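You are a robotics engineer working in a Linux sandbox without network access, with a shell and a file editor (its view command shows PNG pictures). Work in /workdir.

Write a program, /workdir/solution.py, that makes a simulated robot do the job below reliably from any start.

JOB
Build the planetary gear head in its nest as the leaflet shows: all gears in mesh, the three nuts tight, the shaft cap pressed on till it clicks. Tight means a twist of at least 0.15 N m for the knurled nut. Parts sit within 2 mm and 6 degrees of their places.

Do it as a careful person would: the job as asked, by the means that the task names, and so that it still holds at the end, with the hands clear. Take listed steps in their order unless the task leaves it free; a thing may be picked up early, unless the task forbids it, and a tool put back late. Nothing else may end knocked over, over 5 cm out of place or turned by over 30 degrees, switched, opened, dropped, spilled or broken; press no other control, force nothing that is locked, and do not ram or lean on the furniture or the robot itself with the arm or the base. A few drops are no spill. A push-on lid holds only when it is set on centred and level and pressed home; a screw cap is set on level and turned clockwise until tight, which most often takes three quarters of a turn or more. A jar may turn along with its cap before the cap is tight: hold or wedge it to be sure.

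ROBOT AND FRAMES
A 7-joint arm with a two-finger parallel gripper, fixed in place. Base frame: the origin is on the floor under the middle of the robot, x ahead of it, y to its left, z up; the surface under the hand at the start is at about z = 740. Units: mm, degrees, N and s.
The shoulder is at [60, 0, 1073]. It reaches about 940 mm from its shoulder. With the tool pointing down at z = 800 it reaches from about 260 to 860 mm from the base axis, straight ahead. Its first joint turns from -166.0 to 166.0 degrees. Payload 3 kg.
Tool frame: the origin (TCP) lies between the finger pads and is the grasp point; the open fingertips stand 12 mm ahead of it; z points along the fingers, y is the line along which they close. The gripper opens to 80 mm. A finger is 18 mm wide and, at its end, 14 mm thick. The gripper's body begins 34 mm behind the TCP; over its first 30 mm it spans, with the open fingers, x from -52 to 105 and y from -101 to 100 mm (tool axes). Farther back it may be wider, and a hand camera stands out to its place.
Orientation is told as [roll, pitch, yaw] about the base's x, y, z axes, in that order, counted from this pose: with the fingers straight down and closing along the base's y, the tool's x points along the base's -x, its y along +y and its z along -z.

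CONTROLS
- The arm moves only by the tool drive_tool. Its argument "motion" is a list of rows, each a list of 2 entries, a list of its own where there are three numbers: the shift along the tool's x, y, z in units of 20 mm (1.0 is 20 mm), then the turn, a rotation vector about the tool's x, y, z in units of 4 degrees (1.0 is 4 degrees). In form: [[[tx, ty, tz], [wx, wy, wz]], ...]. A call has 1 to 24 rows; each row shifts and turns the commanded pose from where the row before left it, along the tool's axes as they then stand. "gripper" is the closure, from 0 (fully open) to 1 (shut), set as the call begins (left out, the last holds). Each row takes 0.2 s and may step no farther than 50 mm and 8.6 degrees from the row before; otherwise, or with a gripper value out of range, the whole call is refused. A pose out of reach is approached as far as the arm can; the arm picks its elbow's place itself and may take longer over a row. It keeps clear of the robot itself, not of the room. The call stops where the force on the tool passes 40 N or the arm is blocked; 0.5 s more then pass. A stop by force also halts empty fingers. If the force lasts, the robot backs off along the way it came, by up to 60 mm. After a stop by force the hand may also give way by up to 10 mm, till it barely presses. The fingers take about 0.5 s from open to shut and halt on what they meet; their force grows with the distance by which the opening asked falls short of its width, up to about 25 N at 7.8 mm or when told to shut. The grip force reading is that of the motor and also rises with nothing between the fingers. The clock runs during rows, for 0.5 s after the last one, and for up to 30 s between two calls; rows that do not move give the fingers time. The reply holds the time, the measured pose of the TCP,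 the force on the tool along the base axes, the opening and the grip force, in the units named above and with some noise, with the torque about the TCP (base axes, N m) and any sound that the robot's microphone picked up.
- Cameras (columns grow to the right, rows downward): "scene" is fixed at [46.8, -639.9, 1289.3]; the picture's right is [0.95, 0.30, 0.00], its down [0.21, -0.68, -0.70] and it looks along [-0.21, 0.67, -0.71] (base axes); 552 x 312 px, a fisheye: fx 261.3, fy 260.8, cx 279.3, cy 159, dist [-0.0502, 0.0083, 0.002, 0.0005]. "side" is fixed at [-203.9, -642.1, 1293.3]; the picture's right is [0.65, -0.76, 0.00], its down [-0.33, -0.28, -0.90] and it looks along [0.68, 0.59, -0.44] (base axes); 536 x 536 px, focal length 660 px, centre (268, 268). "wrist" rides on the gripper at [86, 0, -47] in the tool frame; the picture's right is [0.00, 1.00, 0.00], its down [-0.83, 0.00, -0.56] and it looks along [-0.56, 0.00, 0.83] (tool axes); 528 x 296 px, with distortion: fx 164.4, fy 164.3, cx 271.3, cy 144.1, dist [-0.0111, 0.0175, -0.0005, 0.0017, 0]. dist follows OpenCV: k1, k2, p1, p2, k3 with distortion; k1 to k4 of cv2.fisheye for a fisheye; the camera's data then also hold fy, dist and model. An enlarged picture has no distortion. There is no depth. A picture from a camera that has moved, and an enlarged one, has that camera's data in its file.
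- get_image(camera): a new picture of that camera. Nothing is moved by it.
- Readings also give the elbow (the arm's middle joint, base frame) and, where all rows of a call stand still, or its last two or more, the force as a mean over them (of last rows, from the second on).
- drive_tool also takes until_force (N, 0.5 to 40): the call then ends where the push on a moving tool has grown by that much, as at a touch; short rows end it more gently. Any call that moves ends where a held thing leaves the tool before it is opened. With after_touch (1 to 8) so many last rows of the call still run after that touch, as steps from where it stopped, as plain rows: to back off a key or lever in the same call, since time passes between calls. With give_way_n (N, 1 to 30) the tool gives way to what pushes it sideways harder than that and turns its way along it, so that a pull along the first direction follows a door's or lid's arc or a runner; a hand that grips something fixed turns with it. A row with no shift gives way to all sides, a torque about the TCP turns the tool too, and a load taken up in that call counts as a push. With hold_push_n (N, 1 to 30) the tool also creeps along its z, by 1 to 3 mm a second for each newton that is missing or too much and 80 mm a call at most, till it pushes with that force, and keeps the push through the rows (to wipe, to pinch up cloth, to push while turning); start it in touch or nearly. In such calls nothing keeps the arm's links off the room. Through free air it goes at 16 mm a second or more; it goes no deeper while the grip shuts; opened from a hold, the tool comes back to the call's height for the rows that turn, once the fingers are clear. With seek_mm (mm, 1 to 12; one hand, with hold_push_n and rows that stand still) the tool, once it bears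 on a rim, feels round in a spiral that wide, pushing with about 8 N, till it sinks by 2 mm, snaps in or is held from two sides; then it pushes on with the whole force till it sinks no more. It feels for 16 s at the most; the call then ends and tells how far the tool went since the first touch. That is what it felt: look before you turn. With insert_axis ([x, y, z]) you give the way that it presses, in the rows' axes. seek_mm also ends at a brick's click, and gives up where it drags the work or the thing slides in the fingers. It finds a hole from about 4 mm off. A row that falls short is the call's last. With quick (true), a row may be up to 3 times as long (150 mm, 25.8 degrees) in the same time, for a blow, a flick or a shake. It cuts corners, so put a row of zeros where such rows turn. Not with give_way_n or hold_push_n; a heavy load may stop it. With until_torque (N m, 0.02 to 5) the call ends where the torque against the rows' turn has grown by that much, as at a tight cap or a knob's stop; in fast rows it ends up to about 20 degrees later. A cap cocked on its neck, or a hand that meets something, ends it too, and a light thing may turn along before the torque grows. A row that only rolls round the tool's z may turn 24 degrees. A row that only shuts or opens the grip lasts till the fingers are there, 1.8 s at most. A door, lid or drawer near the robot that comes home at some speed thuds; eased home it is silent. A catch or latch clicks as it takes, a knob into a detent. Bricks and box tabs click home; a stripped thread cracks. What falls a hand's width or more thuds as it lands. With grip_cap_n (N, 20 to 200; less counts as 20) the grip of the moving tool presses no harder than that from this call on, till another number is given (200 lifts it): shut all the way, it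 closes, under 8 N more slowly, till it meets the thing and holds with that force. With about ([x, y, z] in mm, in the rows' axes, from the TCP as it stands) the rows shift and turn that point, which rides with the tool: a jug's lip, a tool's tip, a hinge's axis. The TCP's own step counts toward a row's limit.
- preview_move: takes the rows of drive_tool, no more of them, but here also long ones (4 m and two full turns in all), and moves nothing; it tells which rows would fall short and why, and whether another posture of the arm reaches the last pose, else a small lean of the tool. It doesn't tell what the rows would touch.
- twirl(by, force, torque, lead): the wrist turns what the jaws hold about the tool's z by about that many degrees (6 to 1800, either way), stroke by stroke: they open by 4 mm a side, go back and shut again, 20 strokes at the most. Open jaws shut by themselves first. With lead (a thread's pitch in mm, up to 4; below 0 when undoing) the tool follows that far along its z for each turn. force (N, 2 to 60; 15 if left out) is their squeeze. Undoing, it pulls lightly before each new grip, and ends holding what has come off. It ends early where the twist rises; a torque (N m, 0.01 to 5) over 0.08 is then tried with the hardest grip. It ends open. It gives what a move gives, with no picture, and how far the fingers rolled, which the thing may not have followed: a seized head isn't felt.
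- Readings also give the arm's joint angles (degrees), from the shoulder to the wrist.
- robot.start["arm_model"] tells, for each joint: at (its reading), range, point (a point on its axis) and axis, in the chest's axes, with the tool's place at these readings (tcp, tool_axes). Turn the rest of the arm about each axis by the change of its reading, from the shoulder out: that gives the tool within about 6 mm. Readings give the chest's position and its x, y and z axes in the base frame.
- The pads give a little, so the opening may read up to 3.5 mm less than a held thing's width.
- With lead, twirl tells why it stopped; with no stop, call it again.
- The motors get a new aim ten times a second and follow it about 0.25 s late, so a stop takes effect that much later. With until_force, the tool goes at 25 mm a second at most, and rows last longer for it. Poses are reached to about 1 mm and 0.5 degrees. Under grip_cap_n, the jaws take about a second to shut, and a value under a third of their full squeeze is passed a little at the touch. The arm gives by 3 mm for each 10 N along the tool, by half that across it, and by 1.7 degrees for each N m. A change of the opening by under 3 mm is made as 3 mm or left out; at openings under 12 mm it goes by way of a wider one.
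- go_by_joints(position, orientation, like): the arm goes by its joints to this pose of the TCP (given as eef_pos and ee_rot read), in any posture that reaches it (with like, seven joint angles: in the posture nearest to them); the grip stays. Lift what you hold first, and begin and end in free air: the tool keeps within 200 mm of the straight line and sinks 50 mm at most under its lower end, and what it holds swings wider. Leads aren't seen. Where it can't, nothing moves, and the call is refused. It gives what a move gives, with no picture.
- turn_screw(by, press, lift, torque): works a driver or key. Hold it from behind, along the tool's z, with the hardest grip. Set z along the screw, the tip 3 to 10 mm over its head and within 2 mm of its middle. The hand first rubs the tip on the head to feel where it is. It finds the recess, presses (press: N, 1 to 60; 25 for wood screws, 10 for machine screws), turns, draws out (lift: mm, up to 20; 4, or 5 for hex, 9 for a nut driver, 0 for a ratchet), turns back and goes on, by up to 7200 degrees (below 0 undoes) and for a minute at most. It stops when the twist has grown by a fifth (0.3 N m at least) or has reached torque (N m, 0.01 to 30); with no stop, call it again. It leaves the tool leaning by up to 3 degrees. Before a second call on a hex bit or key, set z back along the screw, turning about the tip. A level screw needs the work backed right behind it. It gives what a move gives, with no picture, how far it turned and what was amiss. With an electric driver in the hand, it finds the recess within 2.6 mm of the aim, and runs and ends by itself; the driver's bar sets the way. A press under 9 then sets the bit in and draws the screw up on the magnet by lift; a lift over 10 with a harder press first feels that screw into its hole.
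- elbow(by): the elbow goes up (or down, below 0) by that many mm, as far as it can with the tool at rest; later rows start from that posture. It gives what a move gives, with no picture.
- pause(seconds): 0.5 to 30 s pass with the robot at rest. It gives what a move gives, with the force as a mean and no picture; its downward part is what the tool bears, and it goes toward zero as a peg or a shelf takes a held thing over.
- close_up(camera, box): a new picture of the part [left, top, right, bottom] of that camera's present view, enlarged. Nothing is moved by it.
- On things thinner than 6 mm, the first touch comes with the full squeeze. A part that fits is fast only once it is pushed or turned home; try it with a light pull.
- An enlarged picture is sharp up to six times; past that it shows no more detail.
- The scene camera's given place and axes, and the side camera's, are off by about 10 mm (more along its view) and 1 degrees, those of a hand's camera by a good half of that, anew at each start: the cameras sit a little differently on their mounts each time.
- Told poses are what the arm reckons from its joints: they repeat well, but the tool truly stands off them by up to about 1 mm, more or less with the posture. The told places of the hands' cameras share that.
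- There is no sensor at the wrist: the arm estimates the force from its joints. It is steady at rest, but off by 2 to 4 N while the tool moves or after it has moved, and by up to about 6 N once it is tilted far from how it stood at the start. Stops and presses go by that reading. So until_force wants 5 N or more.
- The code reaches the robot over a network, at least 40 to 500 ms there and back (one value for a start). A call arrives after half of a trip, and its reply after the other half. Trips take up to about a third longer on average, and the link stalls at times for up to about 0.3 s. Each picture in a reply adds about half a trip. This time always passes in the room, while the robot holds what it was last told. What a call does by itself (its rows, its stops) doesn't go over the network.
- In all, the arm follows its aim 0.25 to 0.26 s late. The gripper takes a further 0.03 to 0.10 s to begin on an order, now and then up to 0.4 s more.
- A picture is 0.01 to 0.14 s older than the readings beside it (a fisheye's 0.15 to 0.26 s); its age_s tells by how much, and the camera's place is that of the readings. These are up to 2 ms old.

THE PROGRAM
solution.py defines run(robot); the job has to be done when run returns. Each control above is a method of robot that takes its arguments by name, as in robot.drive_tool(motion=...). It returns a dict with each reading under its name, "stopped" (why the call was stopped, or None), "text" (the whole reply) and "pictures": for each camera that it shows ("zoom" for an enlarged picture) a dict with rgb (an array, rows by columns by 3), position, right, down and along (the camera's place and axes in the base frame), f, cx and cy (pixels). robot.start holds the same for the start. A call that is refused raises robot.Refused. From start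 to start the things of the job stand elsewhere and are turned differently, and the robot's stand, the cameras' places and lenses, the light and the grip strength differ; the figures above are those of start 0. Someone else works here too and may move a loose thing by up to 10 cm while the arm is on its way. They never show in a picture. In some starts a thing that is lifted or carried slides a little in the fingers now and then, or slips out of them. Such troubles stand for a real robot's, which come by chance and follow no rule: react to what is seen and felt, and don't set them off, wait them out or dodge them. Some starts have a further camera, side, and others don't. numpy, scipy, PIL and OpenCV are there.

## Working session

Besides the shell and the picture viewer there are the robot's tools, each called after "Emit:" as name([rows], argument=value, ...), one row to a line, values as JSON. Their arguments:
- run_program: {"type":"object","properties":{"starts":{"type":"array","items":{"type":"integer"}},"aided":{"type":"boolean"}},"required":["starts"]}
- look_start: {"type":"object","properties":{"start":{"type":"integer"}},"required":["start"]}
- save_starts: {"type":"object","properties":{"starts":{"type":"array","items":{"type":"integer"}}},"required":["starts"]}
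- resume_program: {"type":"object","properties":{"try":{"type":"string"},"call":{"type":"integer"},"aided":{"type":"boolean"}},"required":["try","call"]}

Start 0 reads:
t: 0.0
eef_pos: [529.5, -5.7, 1018.7]
ee_rot: [0.0, -0.1, -0.1]
force: [0.0, 0.0, 0.0]
wrist_torque: [0.0, 0.0, 0.0]
grip_width: 80.0
grip_force: 0.1
joint angles: [-0.7, -9.6, 0.0, 137.9, 0.0, 51.7, -0.6]
elbow: [88.9, 0.1, 1398.0]
chest position: [0.1, -0.2, 1072.9]
chest axes: [[1.0, 0.0, 0.0], [0.0, 1.0, 0.0], [0.0, 0.0, 1.0]]
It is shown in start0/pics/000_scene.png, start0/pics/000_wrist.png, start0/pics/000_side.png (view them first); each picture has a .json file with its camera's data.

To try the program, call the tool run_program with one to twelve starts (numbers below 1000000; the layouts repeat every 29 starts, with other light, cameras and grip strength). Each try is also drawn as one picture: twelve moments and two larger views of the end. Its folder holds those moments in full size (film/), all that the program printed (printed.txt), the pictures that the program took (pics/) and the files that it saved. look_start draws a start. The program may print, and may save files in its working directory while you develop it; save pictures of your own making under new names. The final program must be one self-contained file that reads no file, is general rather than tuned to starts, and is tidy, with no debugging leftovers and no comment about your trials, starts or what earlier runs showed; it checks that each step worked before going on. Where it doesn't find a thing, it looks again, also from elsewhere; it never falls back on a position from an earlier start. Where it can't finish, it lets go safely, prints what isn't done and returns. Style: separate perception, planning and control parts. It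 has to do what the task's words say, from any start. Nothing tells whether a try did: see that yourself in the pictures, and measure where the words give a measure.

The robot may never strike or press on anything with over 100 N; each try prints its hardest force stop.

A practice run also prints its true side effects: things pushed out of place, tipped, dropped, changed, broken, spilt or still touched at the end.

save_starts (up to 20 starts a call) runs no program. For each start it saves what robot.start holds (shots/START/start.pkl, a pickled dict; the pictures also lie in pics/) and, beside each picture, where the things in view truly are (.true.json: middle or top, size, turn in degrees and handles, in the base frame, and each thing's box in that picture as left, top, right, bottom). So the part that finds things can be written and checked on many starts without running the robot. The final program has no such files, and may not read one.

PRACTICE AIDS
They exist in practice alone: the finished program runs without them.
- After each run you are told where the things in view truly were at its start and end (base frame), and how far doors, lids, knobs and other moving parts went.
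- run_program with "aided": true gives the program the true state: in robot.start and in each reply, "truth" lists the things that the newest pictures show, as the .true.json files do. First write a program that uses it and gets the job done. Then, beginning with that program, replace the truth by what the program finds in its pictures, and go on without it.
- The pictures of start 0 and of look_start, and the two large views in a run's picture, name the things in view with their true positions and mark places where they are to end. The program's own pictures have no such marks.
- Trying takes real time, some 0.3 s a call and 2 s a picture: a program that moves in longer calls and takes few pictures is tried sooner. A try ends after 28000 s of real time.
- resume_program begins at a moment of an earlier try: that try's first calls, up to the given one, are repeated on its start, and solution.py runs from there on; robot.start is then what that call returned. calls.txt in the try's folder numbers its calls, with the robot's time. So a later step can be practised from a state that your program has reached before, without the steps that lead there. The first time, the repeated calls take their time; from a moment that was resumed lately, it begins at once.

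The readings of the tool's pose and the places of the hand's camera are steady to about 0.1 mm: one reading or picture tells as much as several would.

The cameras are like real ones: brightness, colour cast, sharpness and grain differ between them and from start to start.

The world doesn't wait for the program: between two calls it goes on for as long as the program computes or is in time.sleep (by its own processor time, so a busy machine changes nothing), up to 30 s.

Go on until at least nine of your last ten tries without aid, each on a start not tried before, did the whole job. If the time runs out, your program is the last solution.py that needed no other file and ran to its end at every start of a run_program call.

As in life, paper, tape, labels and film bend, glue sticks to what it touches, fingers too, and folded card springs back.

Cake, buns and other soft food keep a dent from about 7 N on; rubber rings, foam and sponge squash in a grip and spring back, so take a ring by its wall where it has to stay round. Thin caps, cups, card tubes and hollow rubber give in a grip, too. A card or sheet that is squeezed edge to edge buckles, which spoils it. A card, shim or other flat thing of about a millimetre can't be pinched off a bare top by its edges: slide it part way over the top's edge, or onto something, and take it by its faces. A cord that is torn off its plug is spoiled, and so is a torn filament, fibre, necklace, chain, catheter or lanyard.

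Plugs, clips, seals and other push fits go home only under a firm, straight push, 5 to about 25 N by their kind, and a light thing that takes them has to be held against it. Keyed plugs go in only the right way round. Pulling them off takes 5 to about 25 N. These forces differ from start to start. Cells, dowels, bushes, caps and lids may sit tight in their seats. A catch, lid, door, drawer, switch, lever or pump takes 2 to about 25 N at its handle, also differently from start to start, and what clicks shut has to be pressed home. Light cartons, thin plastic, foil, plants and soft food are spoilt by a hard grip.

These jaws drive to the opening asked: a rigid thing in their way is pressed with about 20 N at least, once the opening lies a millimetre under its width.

```bash
cd /workdir; ls -laR . | head -50; nproc; free -g; python3 -c "import cv2, scipy, numpy; print(cv2.__version__, scipy.__version__, numpy.__version__)"; for f in start0/pics/*.json; do echo $f; cat $f; echo; done
```

```text
.:
total 16
drwxr-xr-x  4 agent agent 4096 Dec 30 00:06 .
drwxr-xr-x 22 root  root  4096 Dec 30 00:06 ..
drwxr-xr-x  2 agent agent 4096 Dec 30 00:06 pics
drwxr-xr-x  3 agent agent 4096 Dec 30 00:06 start0

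./pics:
total 8
drwxr-xr-x 2 agent agent 4096 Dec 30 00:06 .
drwxr-xr-x 4 agent agent 4096 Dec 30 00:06 ..

./start0:
total 12
drwxr-xr-x 3 agent agent 4096 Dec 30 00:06 .
drwxr-xr-x 4 agent agent 4096 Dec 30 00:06 ..
drwxr-xr-x 2 agent agent 4096 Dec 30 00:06 pics

./start0/pics:
total 1064
drwxr-xr-x 2 agent agent   4096 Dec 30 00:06 .
drwxr-xr-x 3 agent agent   4096 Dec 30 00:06 ..
-rw-r--r-- 1 agent agent    268 Jan  1  1970 000_scene.json
-rw-r--r-- 1 agent agent 313514 Jan  1  1970 000_scene.png
-rw-r--r-- 1 agent agent    195 Jan  1  1970 000_side.json
-rw-r--r-- 1 agent agent 506414 Jan  1  1970 000_side.png
-rw-r--r-- 1 agent agent    272 Jan  1  1970 000_wrist.json
-rw-r--r-- 1 agent agent 244105 Jan  1  1970 000_wrist.png
2
               total        used        free      shared  buff/cache   available
Mem:               3           0           3           0           0           3
Swap:              0           0           0
4.12.0 1.16.1 2.3.5
start0/pics/000_scene.json
{"position": [46.8, -639.9, 1289.3], "right": [0.9548, 0.2971, 0.0], "down": [0.2119, -0.681, -0.701], "along": [-0.2083, 0.6693, -0.7132], "f": 261.3, "cx": 279.3, "cy": 159.0, "fy": 260.8, "dist": [-0.0502, 0.0083, 0.002, 0.0005], "model": "fisheye", "age_s": 0.188}
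start0/pics/000_side.json
{"position": [-203.9, -642.1, 1293.3], "right": [0.6521, -0.7582, 0.0], "down": [-0.3304, -0.2842, -0.9], "along": [0.6824, 0.5869, -0.4358], "f": 659.6, "cx": 268.0, "cy": 268.0, "age_s": 0.032}
start0/pics/000_wrist.json
{"position": [444.0, -6.0, 1065.4], "right": [-0.0008, 1.0, -0.0001], "down": [0.8258, 0.0008, 0.5639], "along": [0.5639, 0.0003, -0.8259], "f": 164.4, "cx": 271.3, "cy": 144.1, "fy": 164.3, "dist": [-0.0111, 0.0175, -0.0005, 0.0017, 0], "model": "radial", "age_s": 0.031}
```

View /workdir/start0/pics/000_scene.png

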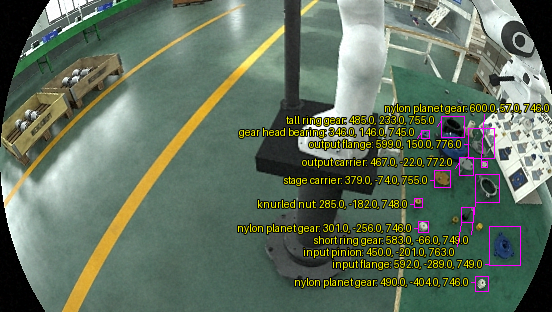

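View /workdir/start0/pics/000_wrist.png

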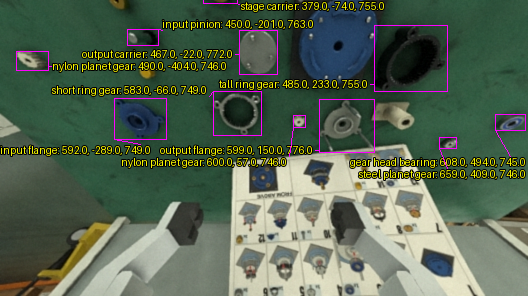

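View /workdir/start0/pics/000_side.png

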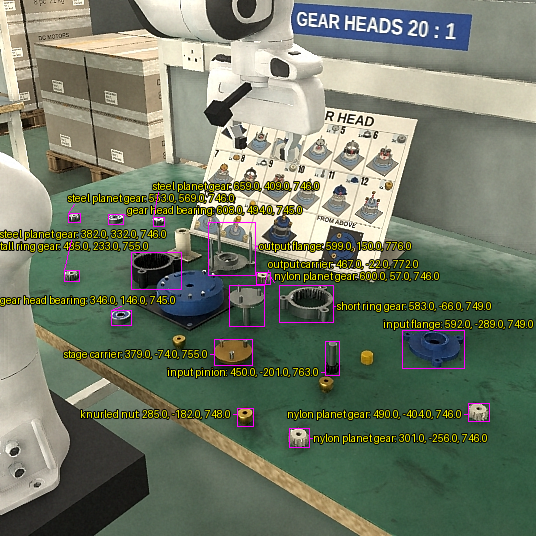

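Emit:
save_starts(starts=[0,1,2,3,4,5,6,7,8,9,10,11,12,13,14,15,16,17,18,19])

```text
shots/0: start.pkl, pics/000_scene.true.json, pics/000_wrist.true.json, pics/000_side.true.json
shots/1: start.pkl, pics/000_scene.true.json, pics/000_wrist.true.json, pics/000_side.true.json
shots/2: start.pkl, pics/000_scene.true.json, pics/000_wrist.true.json, pics/000_side.true.json
shots/3: start.pkl, pics/000_scene.true.json, pics/000_wrist.true.json, pics/000_side.true.json
shots/4: start.pkl, pics/000_scene.true.json, pics/000_wrist.true.json, pics/000_side.true.json
shots/5: start.pkl, pics/000_scene.true.json, pics/000_wrist.true.json, pics/000_side.true.json
shots/6: start.pkl, pics/000_scene.true.json, pics/000_wrist.true.json, pics/000_side.true.json
shots/7: start.pkl, pics/000_scene.true.json, pics/000_wrist.true.json, pics/000_side.true.json
shots/8: start.pkl, pics/000_scene.true.json, pics/000_wrist.true.json, pics/000_side.true.json
shots/9: start.pkl, pics/000_scene.true.json, pics/000_wrist.true.json, pics/000_side.true.json
shots/10: start.pkl, pics/000_scene.true.json, pics/000_wrist.true.json, pics/000_side.true.json
shots/11: start.pkl, pics/000_scene.true.json, pics/000_wrist.true.json, pics/000_side.true.json
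shots/12: start.pkl, pics/000_scene.true.json, pics/000_wrist.true.json, pics/000_side.true.json
shots/13: start.pkl, pics/000_scene.true.json, pics/000_wrist.true.json, pics/000_side.true.json
shots/14: start.pkl, pics/000_scene.true.json, pics/000_wrist.true.json, pics/000_side.true.json
shots/15: start.pkl, pics/000_scene.true.json, pics/000_wrist.true.json, pics/000_side.true.json
shots/16: start.pkl, pics/000_scene.true.json, pics/000_wrist.true.json, pics/000_side.true.json
shots/17: start.pkl, pics/000_scene.true.json, pics/000_wrist.true.json, pics/000_side.true.json
shots/18: start.pkl, pics/000_scene.true.json, pics/000_wrist.true.json, pics/000_side.true.json
shots/19: start.pkl, pics/000_scene.true.json, pics/000_wrist.true.json, pics/000_side.true.json
```

Emit:
look_start(start=1)

```text
t: 0.0
eef_pos: [171.5, 331.9, 1097.9]
ee_rot: [0.0, 0.0, 0.0]
force: [0.0, 0.0, 0.0]
wrist_torque: [0.0, 0.0, 0.0]
grip_width: 80.1
grip_force: 0.1
joint angles: [70.2, -37.0, 1.0, 149.4, 0.7, 67.6, 70.8]
elbow: [17.0, -116.0, 1375.0]
chest position: [0.2, 0.1, 1072.9]
chest axes: [[1.0, 0.0, 0.0], [0.0, 1.0, 0.0], [0.0, 0.0, 1.0]]
pictures: runs/002_start1/pics/000_scene.png, runs/002_start1/pics/000_wrist.png, runs/002_start1/pics/000_side.png
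```

Emit:
save_starts(starts=[20,21,22,23,24,25,26,27,28,29,30,31])

```text
shots/20: start.pkl, pics/000_scene.true.json, pics/000_wrist.true.json, pics/000_side.true.json
shots/21: start.pkl, pics/000_scene.true.json, pics/000_wrist.true.json, pics/000_side.true.json
shots/22: start.pkl, pics/000_scene.true.json, pics/000_wrist.true.json, pics/000_side.true.json
shots/23: start.pkl, pics/000_scene.true.json, pics/000_wrist.true.json, pics/000_side.true.json
shots/24: start.pkl, pics/000_scene.true.json, pics/000_wrist.true.json, pics/000_side.true.json
shots/25: start.pkl, pics/000_scene.true.json, pics/000_wrist.true.json, pics/000_side.true.json
shots/26: start.pkl, pics/000_scene.true.json, pics/000_wrist.true.json, pics/000_side.true.json
shots/27: start.pkl, pics/000_scene.true.json, pics/000_wrist.true.json, pics/000_side.true.json
shots/28: start.pkl, pics/000_scene.true.json, pics/000_wrist.true.json, pics/000_side.true.json
shots/29: start.pkl, pics/000_scene.true.json, pics/000_wrist.true.json, pics/000_side.true.json
shots/30: start.pkl, pics/000_scene.true.json, pics/000_wrist.true.json, pics/000_side.true.json
shots/31: start.pkl, pics/000_scene.true.json, pics/000_wrist.true.json, pics/000_side.true.json
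```

```bash
cd /workdir; ls -R shots/0 runs; cat shots/0/pics/000_side.true.json; python3 -c "
import pickle
d=pickle.load(open('shots/0/start.pkl','rb'))
for k,v in d.items():
    if k=='pictures':
        for c,p in v.items(): print(c,{a:(b if a!='rgb' else b.shape) for a,b in p.items()})
    else: print(k,':',v)
"
```

```text
runs:
002_start1

runs/002_start1:
pics

runs/002_start1/pics:
000_scene.json
000_scene.png
000_side.json
000_side.png
000_wrist.json
000_wrist.png

shots/0:
pics
start.pkl

shots/0/pics:
000_scene.json
000_scene.png
000_scene.true.json
000_side.json
000_side.png
000_side.true.json
000_wrist.json
000_wrist.png
000_wrist.true.json
{"time_s": 0.0, "things": [{"name": "output flange", "centre": [599.0, 150.0, 776.0], "size": [90.0, 92.0, 72.0], "yaw": -176.0, "tilt": 0, "foot_top_z": [740.0, 812.0], "box": [208, 222, 255, 275]}, {"name": "gear head bearing", "centre": [608.0, 494.0, 745.0], "size": [32.0, 32.0, 10.0], "yaw": -171.0, "tilt": 0, "foot_top_z": [740.0, 750.0], "box": [108, 214, 123, 224]}, {"name": "gear head bearing", "centre": [346.0, 146.0, 745.0], "size": [32.0, 32.0, 10.0], "yaw": -129.0, "tilt": 0, "foot_top_z": [740.0, 750.0], "box": [111, 310, 131, 325]}, {"name": "output carrier", "centre": [467.0, -22.0, 772.0], "size": [56.0, 56.0, 64.0], "yaw": -102.0, "tilt": 0, "foot_top_z": [740.0, 804.0], "box": [229, 285, 264, 326]}, {"name": "stage carrier", "centre": [379.0, -74.0, 755.0], "size": [56.0, 56.0, 29.0], "yaw": 158.0, "tilt": 0, "foot_top_z": [740.0, 769.0], "box": [214, 339, 252, 365]}, {"name": "tall ring gear", "centre": [485.0, 233.0, 755.0], "size": [90.0, 92.0, 31.0], "yaw": 85.0, "tilt": 0, "foot_top_z": [740.0, 771.0], "box": [131, 252, 181, 289]}, {"name": "short ring gear", "centre": [583.0, -66.0, 749.0], "size":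 [90.0, 92.0, 19.0], "yaw": 8.0, "tilt": 0, "foot_top_z": [740.0, 759.0], "box": [279, 285, 333, 322]}, {"name": "steel planet gear", "centre": [382.0, 332.0, 746.0], "size": [25.0, 25.0, 12.0], "yaw": 1.0, "tilt": 0, "foot_top_z": [740.0, 752.0], "box": [64, 270, 79, 281]}, {"name": "steel planet gear", "centre": [553.0, 569.0, 746.0], "size": [25.0, 25.0, 12.0], "yaw": 71.0, "tilt": 0, "foot_top_z": [740.0, 752.0], "box": [68, 213, 80, 222]}, {"name": "steel planet gear", "centre": [659.0, 409.0, 746.0], "size": [25.0, 25.0, 12.0], "yaw": -26.0, "tilt": 0, "foot_top_z": [740.0, 752.0], "box": [153, 217, 164, 226]}, {"name": "nylon planet gear", "centre": [490.0, -404.0, 746.0], "size": [25.0, 25.0, 12.0], "yaw": 29.0, "tilt": 0, "foot_top_z": [740.0, 752.0], "box": [468, 403, 489, 421]}, {"name": "nylon planet gear", "centre": [600.0, 57.0, 746.0], "size": [25.0, 25.0, 12.0], "yaw": -104.0, "tilt": 0, "foot_top_z": [740.0, 752.0], "box": [256, 272, 270, 284]}, {"name": "nylon planet gear", "centre": [301.0, -256.0, 746.0], "size": [25.0, 25.0, 12.0], "yaw": -103.0, "tilt": 0, "foot_top_z": [740.0, 752.0], "box": [289, 428, 309, 447]}, {"name": "input pinion", "centre": [450.0, -201.0, 763.0], "size": [20.0, 20.0, 47.0], "yaw": 115.0, "tilt": 0, "foot_top_z": [740.0, 787.0], "box": [325, 341, 339, 375]}, {"name": "input flange", "centre": [592.0, -289.0, 749.0], "size": [90.0, 92.0, 18.0], "yaw": -148.0, "tilt": 0, "foot_top_z": [740.0, 758.0], "box": [402, 330, 464, 368]}, {"name": "knurled nut", "centre": [285.0, -182.0, 748.0], "size": [20.0, 20.0, 16.0], "yaw": 165.0, "tilt": 0, "foot_top_z": [740.0, 756.0], "box": [237, 408, 253, 426]}]}stopped : None
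text : t: 0.0
eef_pos: [529.5, -5.7, 1018.7]
ee_rot: [0.0, -0.1, -0.1]
force: [0.0, 0.0, 0.0]
wrist_torque: [0.0, 0.0, 0.0]
grip_width: 80.0
grip_force: 0.1
joint angles: [-0.7, -9.6, 0.0, 137.9, 0.0, 51.7, -0.6]
elbow: [88.9, 0.1, 1398.0]
chest position: [0.1, -0.2, 1072.9]
chest axes: [[1.0, 0.0, 0.0], [0.0, 1.0, 0.0], [0.0, 0.0, 1.0]]
t : 0.0
eef_pos : [529.5, -5.7, 1018.7]
ee_rot : [0.0, -0.1, -0.1]
force : [0.0, 0.0, 0.0]
wrist_torque : [0.0, 0.0, 0.0]
grip_width : 80.0
grip_force : 0.1
joint angles : [-0.7, -9.6, 0.0, 137.9, 0.0, 51.7, -0.6]
elbow : [88.9, 0.1, 1398.0]
chest position : [0.1, -0.2, 1072.9]
chest axes : [[1.0, 0.0, 0.0], [0.0, 1.0, 0.0], [0.0, 0.0, 1.0]]
scene {'position': array([  46.8, -639.9, 1289.3]), 'right': array([0.9548, 0.2971, 0.    ]), 'down': array([ 0.2119, -0.681 , -0.701 ]), 'along': array([-0.2083,  0.6693, -0.7132]), 'f': 261.3, 'cx': 279.3, 'cy': 159.0, 'fy': 260.8, 'dist': array([-0.0502,  0.0083,  0.002 ,  0.0005]), 'model': 'fisheye', 'age_s': 0.188, 'rgb': (312, 552, 3)}
wrist {'position': array([ 444. ,   -6. , 1065.4]), 'right': array([-8.e-04,  1.e+00, -1.e-04]), 'down': array([8.258e-01, 8.000e-04, 5.639e-01]), 'along': array([ 5.639e-01,  3.000e-04, -8.259e-01]), 'f': 164.4, 'cx': 271.3, 'cy': 144.1, 'fy': 164.3, 'dist': array([-0.0111,  0.0175, -0.0005,  0.0017,  0.    ]), 'model': 'radial', 'age_s': 0.031, 'rgb': (296, 528, 3)}
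side {'position': array([-203.9, -642.1, 1293.3]), 'right': array([ 0.6521, -0.7582,  0.    ]), 'down': array([-0.3304, -0.2842, -0.9   ]), 'along': array([ 0.6824,  0.5869, -0.4358]), 'f': 659.6, 'cx': 268.0, 'cy': 268.0, 'age_s': 0.032, 'rgb': (536, 536, 3)}
arm_model : {'at': [-0.7, -9.62, 0.0, 137.87, 0.02, 51.66, -0.64], 'range': [[-164.0, 164.0], [-99.0, 99.0], [-164.0, 164.0], [6.0, 174.0], [-164.0, 164.0], [-33.0, 179.0], [-209.0, 119.0]], 'point': [[60.0, 0.0, 0.0], [60.0, 0.0, 0.0], [7.2, 0.6, 311.6], [88.5, -0.3, 325.3], [441.1, -4.6, 152.4], [441.1, -4.6, 152.4], [529.3, -5.7, 45.5]], 'axis': [[0.0, 0.0, 1.0], [0.0121, 0.9999, 0.0], [-0.1671, 0.002, 0.9859], [0.0122, 0.9999, 0.0], [0.7852, -0.0095, -0.6191], [0.0123, 0.9999, 0.0002], [0.0016, 0.0002, -1.0]], 'slides': [False, False, False, False, False, False, False], 'tcp': [529.4, -5.7, -54.5], 'tool_axes': [[-1.0, 0.0011, -0.0016], [0.0011, 1.0, 0.0002], [0.0016, 0.0002, -1.0]]}
```

View /workdir/runs/002_start1/pics/000_side.png

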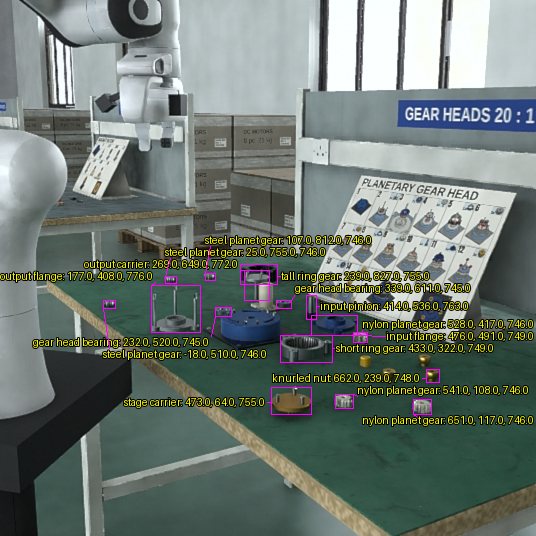

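```bash
cd /workdir; mkdir -p tools view; cat > tools/overview.py <<'E'
import pickle, json, numpy as np, cv2, glob
for s in range(32):
    d=pickle.load(open(f'shots/{s}/start.pkl','rb'))
    print(s, d['eef_pos'], d['ee_rot'], d['joint angles'], list(d['pictures'].keys()), [ (p['rgb'].shape[:2], p['f']) for p in d['pictures'].values()])
ims=[]
for s in range(32):
    d=pickle.load(open(f'shots/{s}/start.pkl','rb'))
    ims.append(cv2.resize(d['pictures']['wrist']['rgb'],(528,296)))
for k in range(2):
    rows=[np.hstack(ims[k*16+r*4:k*16+r*4+4]) for r in range(4)]
    cv2.imwrite(f'view/wrists{k}.png',np.vstack(rows)[...,::-1])
E
python3 tools/overview.py
cat > solution.py <<'E'
import numpy as np
def run(robot):
    print(dir(robot))
    r=robot.close_up(camera="side", box=[200,100,420,280])
    print(r['text'])
    print({k:(v if k!='rgb' else v.shape) for k,v in r['pictures']['zoom'].items()})
    r=robot.close_up(camera="side", box=[120,200,280,340])
    r=robot.close_up(camera="wrist", box=[230,140,470,296])
    r=robot.close_up(camera="wrist", box=[280,0,400,90])
    print({k:(v if k!='rgb' else v.shape) for k,v in r['pictures']['zoom'].items()})
    r=robot.get_image(camera="wrist")
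    print(r['text'])
    print(r.keys())
E
```

```text
0 [529.5, -5.7, 1018.7] [0.0, -0.1, -0.1] [-0.7, -9.6, 0.0, 137.9, 0.0, 51.7, -0.6] ['scene', 'wrist', 'side'] [((312, 552), 261.3), ((296, 528), 164.4), ((536, 536), 659.6)]
1 [171.5, 331.9, 1097.9] [0.0, 0.0, 0.0] [70.2, -37.0, 1.0, 149.4, 0.7, 67.6, 70.8] ['scene', 'wrist', 'side'] [((312, 552), 261.3), ((296, 528), 164.4), ((536, 536), 736.3)]
2 [539.8, -126.9, 1070.2] [0.0, 0.0, 0.0] [18.1, -10.1, -31.7, 128.5, -6.1, 60.3, -10.2] ['scene', 'wrist', 'side'] [((312, 552), 261.3), ((296, 528), 164.4), ((536, 536), 540.9)]
3 [371.4, 130.8, 1062.8] [0.0, 0.0, 0.0] [63.0, -46.9, -36.4, 153.8, -27.6, 69.3, 46.8] ['scene', 'wrist', 'side'] [((312, 552), 261.3), ((296, 528), 164.4), ((536, 536), 736.3)]
4 [500.0, -66.8, 1073.3] [0.0, 0.0, 0.0] [-7.1, -17.7, -1.5, 137.4, -0.5, 60.2, -8.2] ['scene', 'wrist', 'side'] [((312, 552), 261.3), ((296, 528), 164.4), ((536, 536), 722.3)]
5 [498.5, -12.3, 1028.8] [0.0, 0.0, 0.1] [0.0, -15.7, -1.7, 142.5, -0.6, 53.3, -1.2] ['scene', 'wrist', 'side'] [((312, 552), 261.3), ((296, 528), 164.4), ((536, 536), 736.3)]
6 [402.1, 271.2, 1023.7] [0.0, 0.0, 0.0] [38.1, -15.7, 0.3, 143.2, 0.1, 52.5, 38.4] ['scene', 'wrist', 'side'] [((312, 552), 261.3), ((296, 528), 164.4), ((536, 536), 736.3)]
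7 [340.5, -250.6, 1081.8] [0.0, 0.0, 0.0] [-23.1, -32.5, -17.0, 147.3, -10.0, 64.3, -33.2] ['scene', 'wrist', 'side'] [((312, 552), 261.3), ((296, 528), 164.4), ((536, 536), 736.3)]
8 [202.4, 361.1, 1097.1] [0.0, 0.0, 0.0] [67.7, -29.4, 0.8, 144.0, 0.4, 65.5, 68.2] ['scene', 'wrist', 'side'] [((312, 552), 261.3), ((296, 528), 164.4), ((536, 536), 465.8)]
9 [217.2, 427.3, 994.5] [0.0, 0.0, 0.0] [69.2, -9.8, 0.6, 142.0, 0.1, 47.8, 69.7] ['scene', 'wrist', 'side'] [((312, 552), 261.3), ((296, 528), 164.4), ((536, 536), 736.3)]
10 [17.1, 476.4, 1046.6] [0.1, -0.1, 0.1] [51.4, -13.8, 42.3, 133.8, 10.9, 56.9, 86.6] ['scene', 'wrist', 'side'] [((312, 552), 261.3), ((296, 528), 164.4), ((536, 536), 716.2)]
11 [257.1, 452.6, 994.6] [0.0, 0.1, -0.1] [65.7, -3.5, 0.7, 134.9, 0.1, 48.6, 66.5] ['scene', 'wrist', 'side'] [((312, 552), 261.3), ((296, 528), 164.4), ((536, 536), 543.4)]
12 [391.8, 168.1, 1069.7] [0.0, 0.0, 0.0] [24.8, -31.3, 1.9, 149.5, 1.1, 61.7, 25.9] ['scene', 'wrist', 'side'] [((312, 552), 261.3), ((296, 528), 164.4), ((536, 536), 519.9)]
13 [401.8, -149.4, 1079.6] [0.1, 0.0, 0.0] [-22.6, -31.5, -1.0, 148.2, -0.5, 63.4, -23.2] ['scene', 'wrist', 'side'] [((312, 552), 261.3), ((296, 528), 164.4), ((536, 536), 590.3)]
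14 [74.7, 398.4, 992.3] [-0.1, 0.1, -0.2] [71.0, -20.3, 17.1, 151.9, 8.0, 47.9, 82.0] ['scene', 'wrist', 'side'] [((312, 552), 261.3), ((296, 528), 164.4), ((536, 536), 592.3)]
15 [166.6, 343.5, 1051.2] [0.0, 0.0, 0.0] [72.8, -32.5, 0.0, 153.3, 0.0, 59.3, 72.8] ['scene', 'wrist', 'side'] [((312, 552), 261.3), ((296, 528), 164.4), ((536, 536), 644.1)]
16 [382.4, 75.3, 1062.5] [0.0, 0.0, 0.0] [26.5, -40.3, -12.5, 156.1, -9.0, 63.8, 20.9] ['scene', 'wrist', 'side'] [((312, 552), 261.3), ((296, 528), 164.4), ((536, 536), 615.0)]
17 [362.6, -266.9, 997.4] [0.0, 0.0, 0.0] [-39.8, -19.2, -1.7, 151.0, -0.7, 48.2, -40.9] ['scene', 'wrist', 'side'] [((312, 552), 261.3), ((296, 528), 164.4), ((536, 536), 503.8)]
18 [276.6, 419.4, 1027.8] [0.0, 0.0, 0.0] [62.3, -9.9, 0.4, 136.6, 0.1, 53.3, 62.6] ['scene', 'wrist', 'side'] [((312, 552), 261.3), ((296, 528), 164.4), ((536, 536), 496.1)]
19 [398.7, 276.4, 1023.1] [0.0, -0.1, 0.0] [38.8, -15.5, 0.4, 143.2, 0.1, 52.3, 39.1] ['scene', 'wrist', 'side'] [((312, 552), 261.3), ((296, 528), 164.4), ((536, 536), 707.7)]
20 [402.8, -51.9, 1014.2] [0.0, 0.0, 0.0] [-7.7, -32.2, -0.9, 158.9, -0.6, 53.3, -8.1] ['scene', 'wrist', 'side'] [((312, 552), 261.3), ((296, 528), 164.4), ((536, 536), 475.0)]
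21 [336.8, -348.9, 1087.3] [0.0, 0.0, 0.0] [1.3, -28.1, -47.8, 135.0, -22.3, 66.4, -33.5] ['scene', 'wrist', 'side'] [((312, 552), 261.3), ((296, 528), 164.4), ((536, 536), 654.5)]
22 [405.4, 267.1, 1041.3] [0.1, -0.1, 0.0] [36.0, -17.1, 1.7, 141.9, 0.6, 55.2, 37.3] ['scene', 'wrist', 'side'] [((312, 552), 261.3), ((296, 528), 164.4), ((536, 536), 605.1)]
23 [386.6, -43.1, 1079.0] [0.0, -0.1, -0.1] [-0.8, -40.8, -6.1, 154.6, -4.3, 66.0, -3.6] ['scene', 'wrist', 'side'] [((312, 552), 261.3), ((296, 528), 164.4), ((536, 536), 479.1)]
24 [-16.4, 436.8, 1019.0] [0.3, 0.1, 0.0] [48.6, -22.0, 49.9, 141.9, 20.8, 54.2, 84.0] ['scene', 'wrist', 'side'] [((312, 552), 261.3), ((296, 528), 164.4), ((536, 536), 532.1)]
25 [434.3, 65.0, 1074.4] [0.0, 0.0, 0.0] [9.1, -29.9, 0.7, 147.8, 0.4, 62.1, 9.5] ['scene', 'wrist', 'side'] [((312, 552), 261.3), ((296, 528), 164.4), ((536, 536), 736.3)]
26 [355.2, 433.3, 1049.8] [0.1, -0.1, 0.0] [55.6, -2.8, 0.2, 125.1, 0.0, 57.6, 55.8] ['scene', 'wrist', 'side'] [((312, 552), 261.3), ((296, 528), 164.4), ((536, 536), 540.8)]
27 [444.3, 59.8, 1092.4] [0.0, 0.0, 0.0] [8.3, -29.1, 0.5, 144.5, 0.2, 64.6, 8.6] ['scene', 'wrist', 'side'] [((312, 552), 261.3), ((296, 528), 164.4), ((536, 536), 501.9)]
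28 [265.0, 479.2, 1043.5] [0.0, 0.0, -0.1] [66.8, -2.8, 0.1, 126.1, 0.0, 56.7, 66.9] ['scene', 'wrist', 'side'] [((312, 552), 261.3), ((296, 528), 164.4), ((536, 536), 645.4)]
29 [428.2, -120.4, 1062.8] [-0.1, 0.0, 0.1] [-17.2, -27.7, -0.8, 147.9, -0.5, 59.9, -17.8] ['scene', 'wrist', 'side'] [((312, 552), 261.3), ((296, 528), 164.4), ((536, 536), 620.3)]
30 [36.4, 427.6, 995.0] [0.0, 0.0, 0.1] [61.5, -16.9, 31.8, 146.6, 11.7, 48.5, 84.2] ['scene', 'wrist', 'side'] [((312, 552), 261.3), ((296, 528), 164.4), ((536, 536), 549.3)]
31 [404.5, -79.4, 1060.8] [0.1, 0.0, 0.0] [-12.2, -34.4, -0.7, 153.2, -0.4, 61.3, -12.6] ['scene', 'wrist', 'side'] [((312, 552), 261.3), ((296, 528), 164.4), ((536, 536), 575.8)]
```

Emit:
run_program(starts=[0], aided=true)

```text
start 0: the program ran to its end; ended at 0 s after 5 calls; force stops 0; side effects: none; picture: runs/004_start0/film.png
truly, at the start (base frame, mm): output flange middle [599.0, 150.0, 776.0], turned -176.0 degrees; gear head bearing middle [608.0, 494.0, 745.0], turned -171.0 degrees; gear head bearing middle [346.0, 146.0, 745.0], turned -129.0 degrees; output carrier middle [467.0, -22.0, 772.0], turned -102.0 degrees; stage carrier middle [379.0, -74.0, 755.0], turned 158.0 degrees; tall ring gear middle [485.0, 233.0, 755.0], turned 85.0 degrees; short ring gear middle [583.0, -66.0, 749.0], turned 8.0 degrees; steel planet gear middle [382.0, 332.0, 746.0], turned 1.0 degrees; steel planet gear middle [553.0, 569.0, 746.0], turned 71.0 degrees; steel planet gear middle [659.0, 409.0, 746.0], turned -26.0 degrees; nylon planet gear middle [490.0, -404.0, 746.0], turned 29.0 degrees; nylon planet gear middle [600.0, 57.0, 746.0], turned -104.0 degrees; nylon planet gear middle [301.0, -256.0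, 746.0], turned -103.0 degrees; input pinion middle [450.0, -201.0, 763.0], turned 115.0 degrees; input flange middle [592.0, -289.0, 749.0], turned -148.0 degrees; knurled nut middle [285.0, -182.0, 748.0], turned 165.0 degrees
truly, at the end (base frame, mm): output flange middle [599.0, 150.0, 776.0], turned -176.0 degrees; gear head bearing middle [608.0, 494.0, 745.0], turned -171.0 degrees; gear head bearing middle [346.0, 146.0, 745.0], turned -129.0 degrees; output carrier middle [467.0, -22.0, 772.0], turned -102.0 degrees; stage carrier middle [379.0, -74.0, 755.0], turned 158.0 degrees; tall ring gear middle [485.0, 233.0, 755.0], turned 85.0 degrees; short ring gear middle [583.0, -66.0, 749.0], turned 8.0 degrees; steel planet gear middle [382.0, 332.0, 746.0], turned 1.0 degrees; steel planet gear middle [553.0, 569.0, 746.0], turned 71.0 degrees; steel planet gear middle [659.0, 409.0, 746.0], turned -26.0 degrees; nylon planet gear middle [490.0, -404.0, 746.0], turned 29.0 degrees; nylon planet gear middle [600.0, 57.0, 746.0], turned -104.0 degrees; nylon planet gear middle [301.0, -256.0, 746.0], turned -103.0 degrees; input pinion middle [450.0, -201.0, 763.0], turned 115.0 degrees; input flange middle [592.0, -289.0, 749.0], turned -148.0 degrees; knurled nut middle [285.0, -182.0, 748.0], turned 165.0 degrees
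['Refused', '__class__', '__delattr__', '__dict__', '__dir__', '__doc__', '__eq__', '__firstlineno__', '__format__', '__ge__', '__getattr__', '__getattribute__', '__getstate__', '__gt__', '__hash__', '__init__', '__init_subclass__', '__le__', '__lt__', '__module__', '__ne__', '__new__', '__reduce__', '__reduce_ex__', '__repr__', '__setattr__', '__sizeof__', '__static_attributes__', '__str__', '__subclasshook__', '__weakref__', '_answer', '_n', 'start']
2.44 times; it has an f, cx and cy of its own
{'position': array([-203.9, -642.1, 1293.3]), 'right': array([ 0.6521, -0.7582,  0.    ]), 'down': array([-0.3304, -0.2842, -0.9   ]), 'along': array([ 0.6824,  0.5869, -0.4358]), 'f': 1607.0, 'cx': 165.7, 'cy': 458.0, 'age_s': 0.039, 'rgb': (536, 536, 3)}
{'position': array([ 443.9,   -6.1, 1065.3]), 'right': array([-1.e-03,  1.e+00, -3.e-04]), 'down': array([0.8259, 0.0011, 0.5639]), 'along': array([ 5.639e-01,  3.000e-04, -8.259e-01]), 'f': 542.2, 'cx': 38.9, 'cy': 473.7, 'age_s': 0.03, 'rgb': (296, 528, 3)}
taken
dict_keys(['stopped', 'text', 'taken', 'truth', 'pictures'])
```

```bash
cd /workdir; ls -R runs/004_start0; cat runs/004_start0/calls.txt
```

```text
runs/004_start0:
calls.txt
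film
film.png
pics
printed.txt
solution.py

runs/004_start0/film:
00_0s.png
01_0s.png
02_0s.png
03_0s.png
04_0s.png
05_0s.png
06_0s.png
07_0s.png
08_0s.png
09_0s.png
10_0s.png
11_0s.png

runs/004_start0/pics:
000_scene.json
000_scene.png
000_side.json
000_side.png
000_wrist.json
000_wrist.png
001_zoom.json
001_zoom.png
002_zoom.json
002_zoom.png
003_zoom.json
003_zoom.png
004_zoom.json
004_zoom.png
005_wrist.json
005_wrist.png
1 0.0 s close_up
2 0.1 s close_up
3 0.2 s close_up
4 0.3 s close_up
5 0.4 s get_image
```

View /workdir/view/wrists0.png

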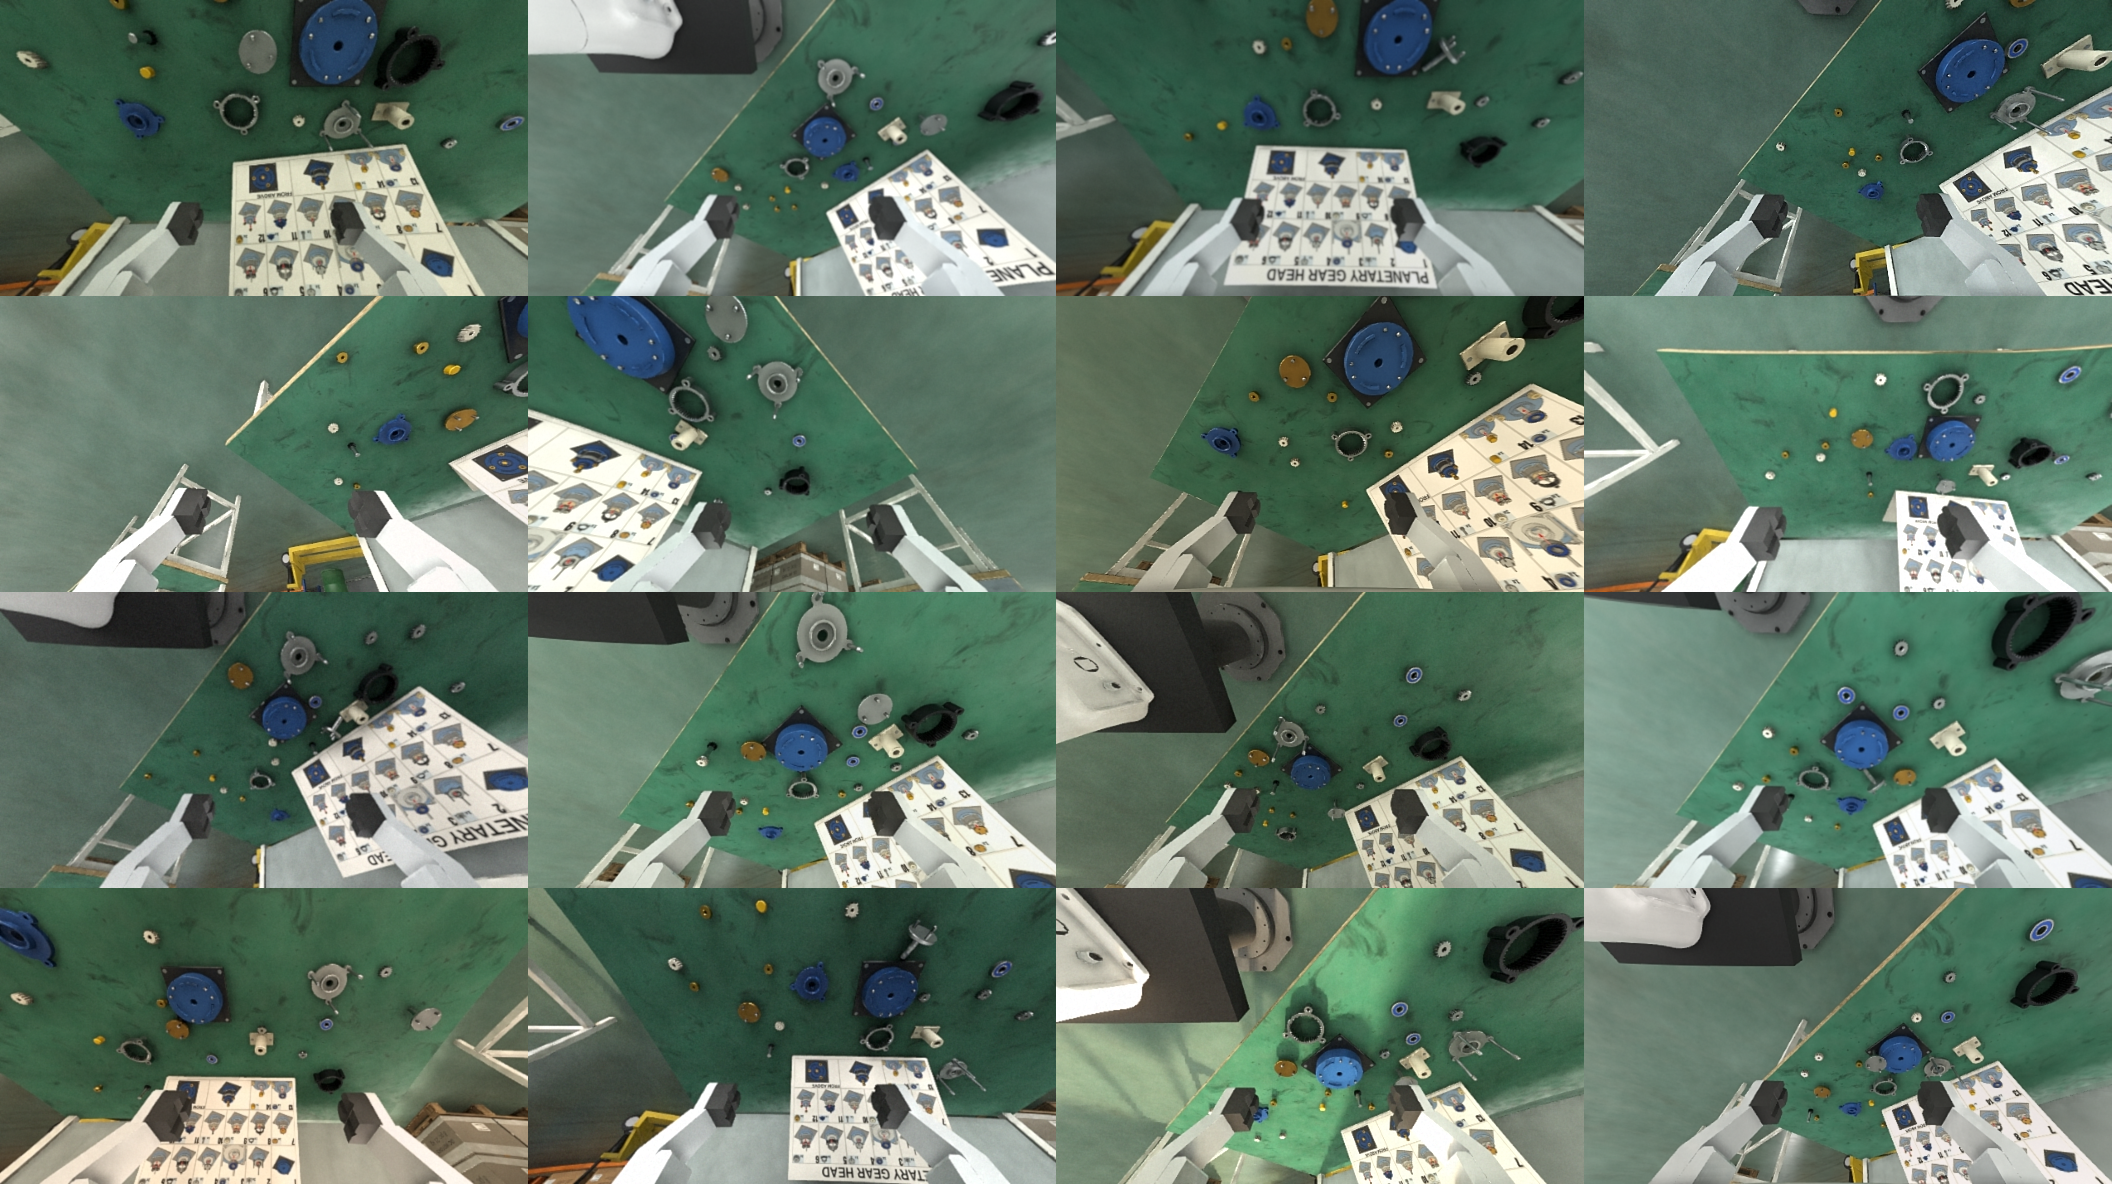

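View /workdir/runs/004_start0/pics/001_zoom.png

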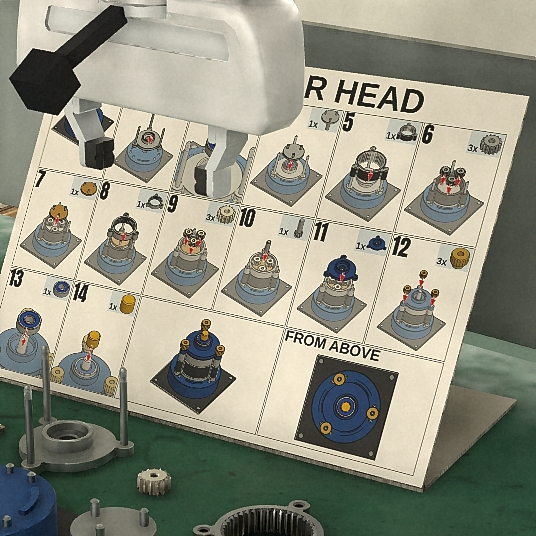

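View /workdir/runs/004_start0/pics/002_zoom.png

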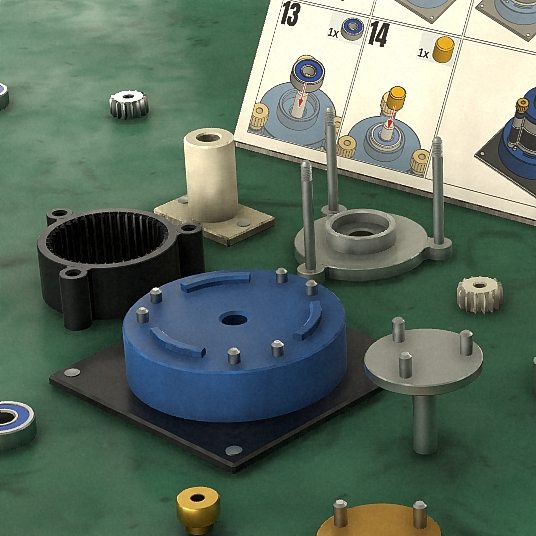

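View /workdir/runs/004_start0/pics/004_zoom.png

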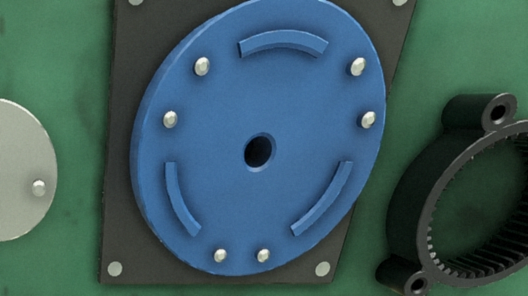

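View /workdir/runs/004_start0/film.png

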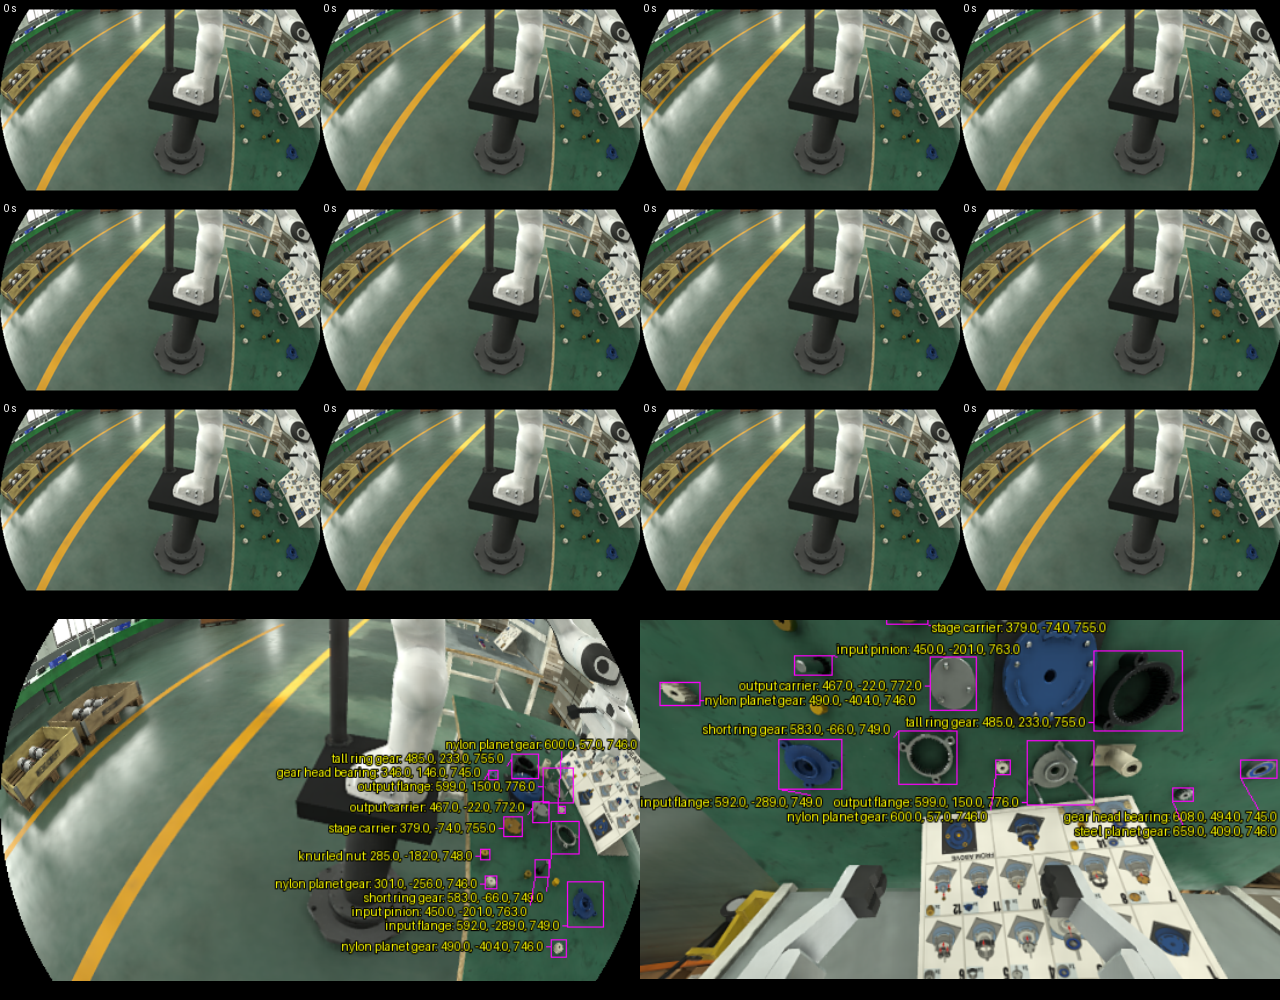

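```bash
cd /workdir; cat > tools/base.py <<'E'
import numpy as np, cv2
from scipy.spatial.transform import Rotation as Rot
R0=np.diag([-1.,1,-1])
def rot_of(rpy): return Rot.from_euler('xyz',rpy,degrees=True).as_matrix()@R0
def rpy_of(R): return Rot.from_matrix(R@R0).as_euler('xyz',degrees=True)
class Arm:
    def __init__(s,robot):
        s.robot=robot; s.take(robot.start)
    def take(s,r):
        s.r=r
        if 'eef_pos' in r:
            s.p=np.array(r['eef_pos'],float); s.R=rot_of(r['ee_rot'])
        return r
    def rows(s,p,R,step=40,astep=8,p0=None,R0_=None):
        p0=s.p if p0 is None else p0; Ra=s.R if R0_ is None else R0_
        rv=Rot.from_matrix(Ra.T@R).as_rotvec()
        n=int(max(1,np.ceil(np.linalg.norm(p-p0)/step),np.ceil(np.degrees(np.linalg.norm(rv))/astep)))
        out=[]
        for i in range(n):
            Ri=Ra@Rot.from_rotvec(rv*i/n).as_matrix()
            out.append([list(Ri.T@(p-p0)/n/20),list(np.degrees(rv)/n/4)])
        return out
    def move(s,p,R=None,step=40,astep=8,**kw):
        R=s.R if R is None else R
        rows=s.rows(np.array(p,float),R,step,astep)
        for i in range(0,len(rows),24):
            r=s.take(s.robot.drive_tool(motion=rows[i:i+24],**kw))
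            if r['stopped']: break
        return r
def project(c,P):
    d=np.array(P,float)-c['position']
    z=d@c['along']; return np.stack([c['cx']+c['f']*(d@c['right'])/z, c['cy']+c.get('fy',c['f'])*(d@c['down'])/z],-1)
E
cat tools/base.py > solution.py; cat >> solution.py <<'E'
def run(robot):
    a=Arm(robot)
    r=a.move([400,-100,1150])
    print(r['text']); print(r.keys()); print(r['pictures'].keys())
    for y in (125,165,205):
        for x in (200,255,310,350):
            robot.close_up(camera="side", box=[x-5,y-10,x+75,y+70])
    # wrist camera facing the leaflet
    r=a.move([600,70,930],rot_of([0,-15,0]))
    print(r['text'])
    r=robot.get_image(camera="wrist")
    for y in (0,60,120,180):
        for x in (80,180,280,380):
            robot.close_up(camera="wrist", box=[x,y,x+130,y+73])
E
```

```text
(no output)
```

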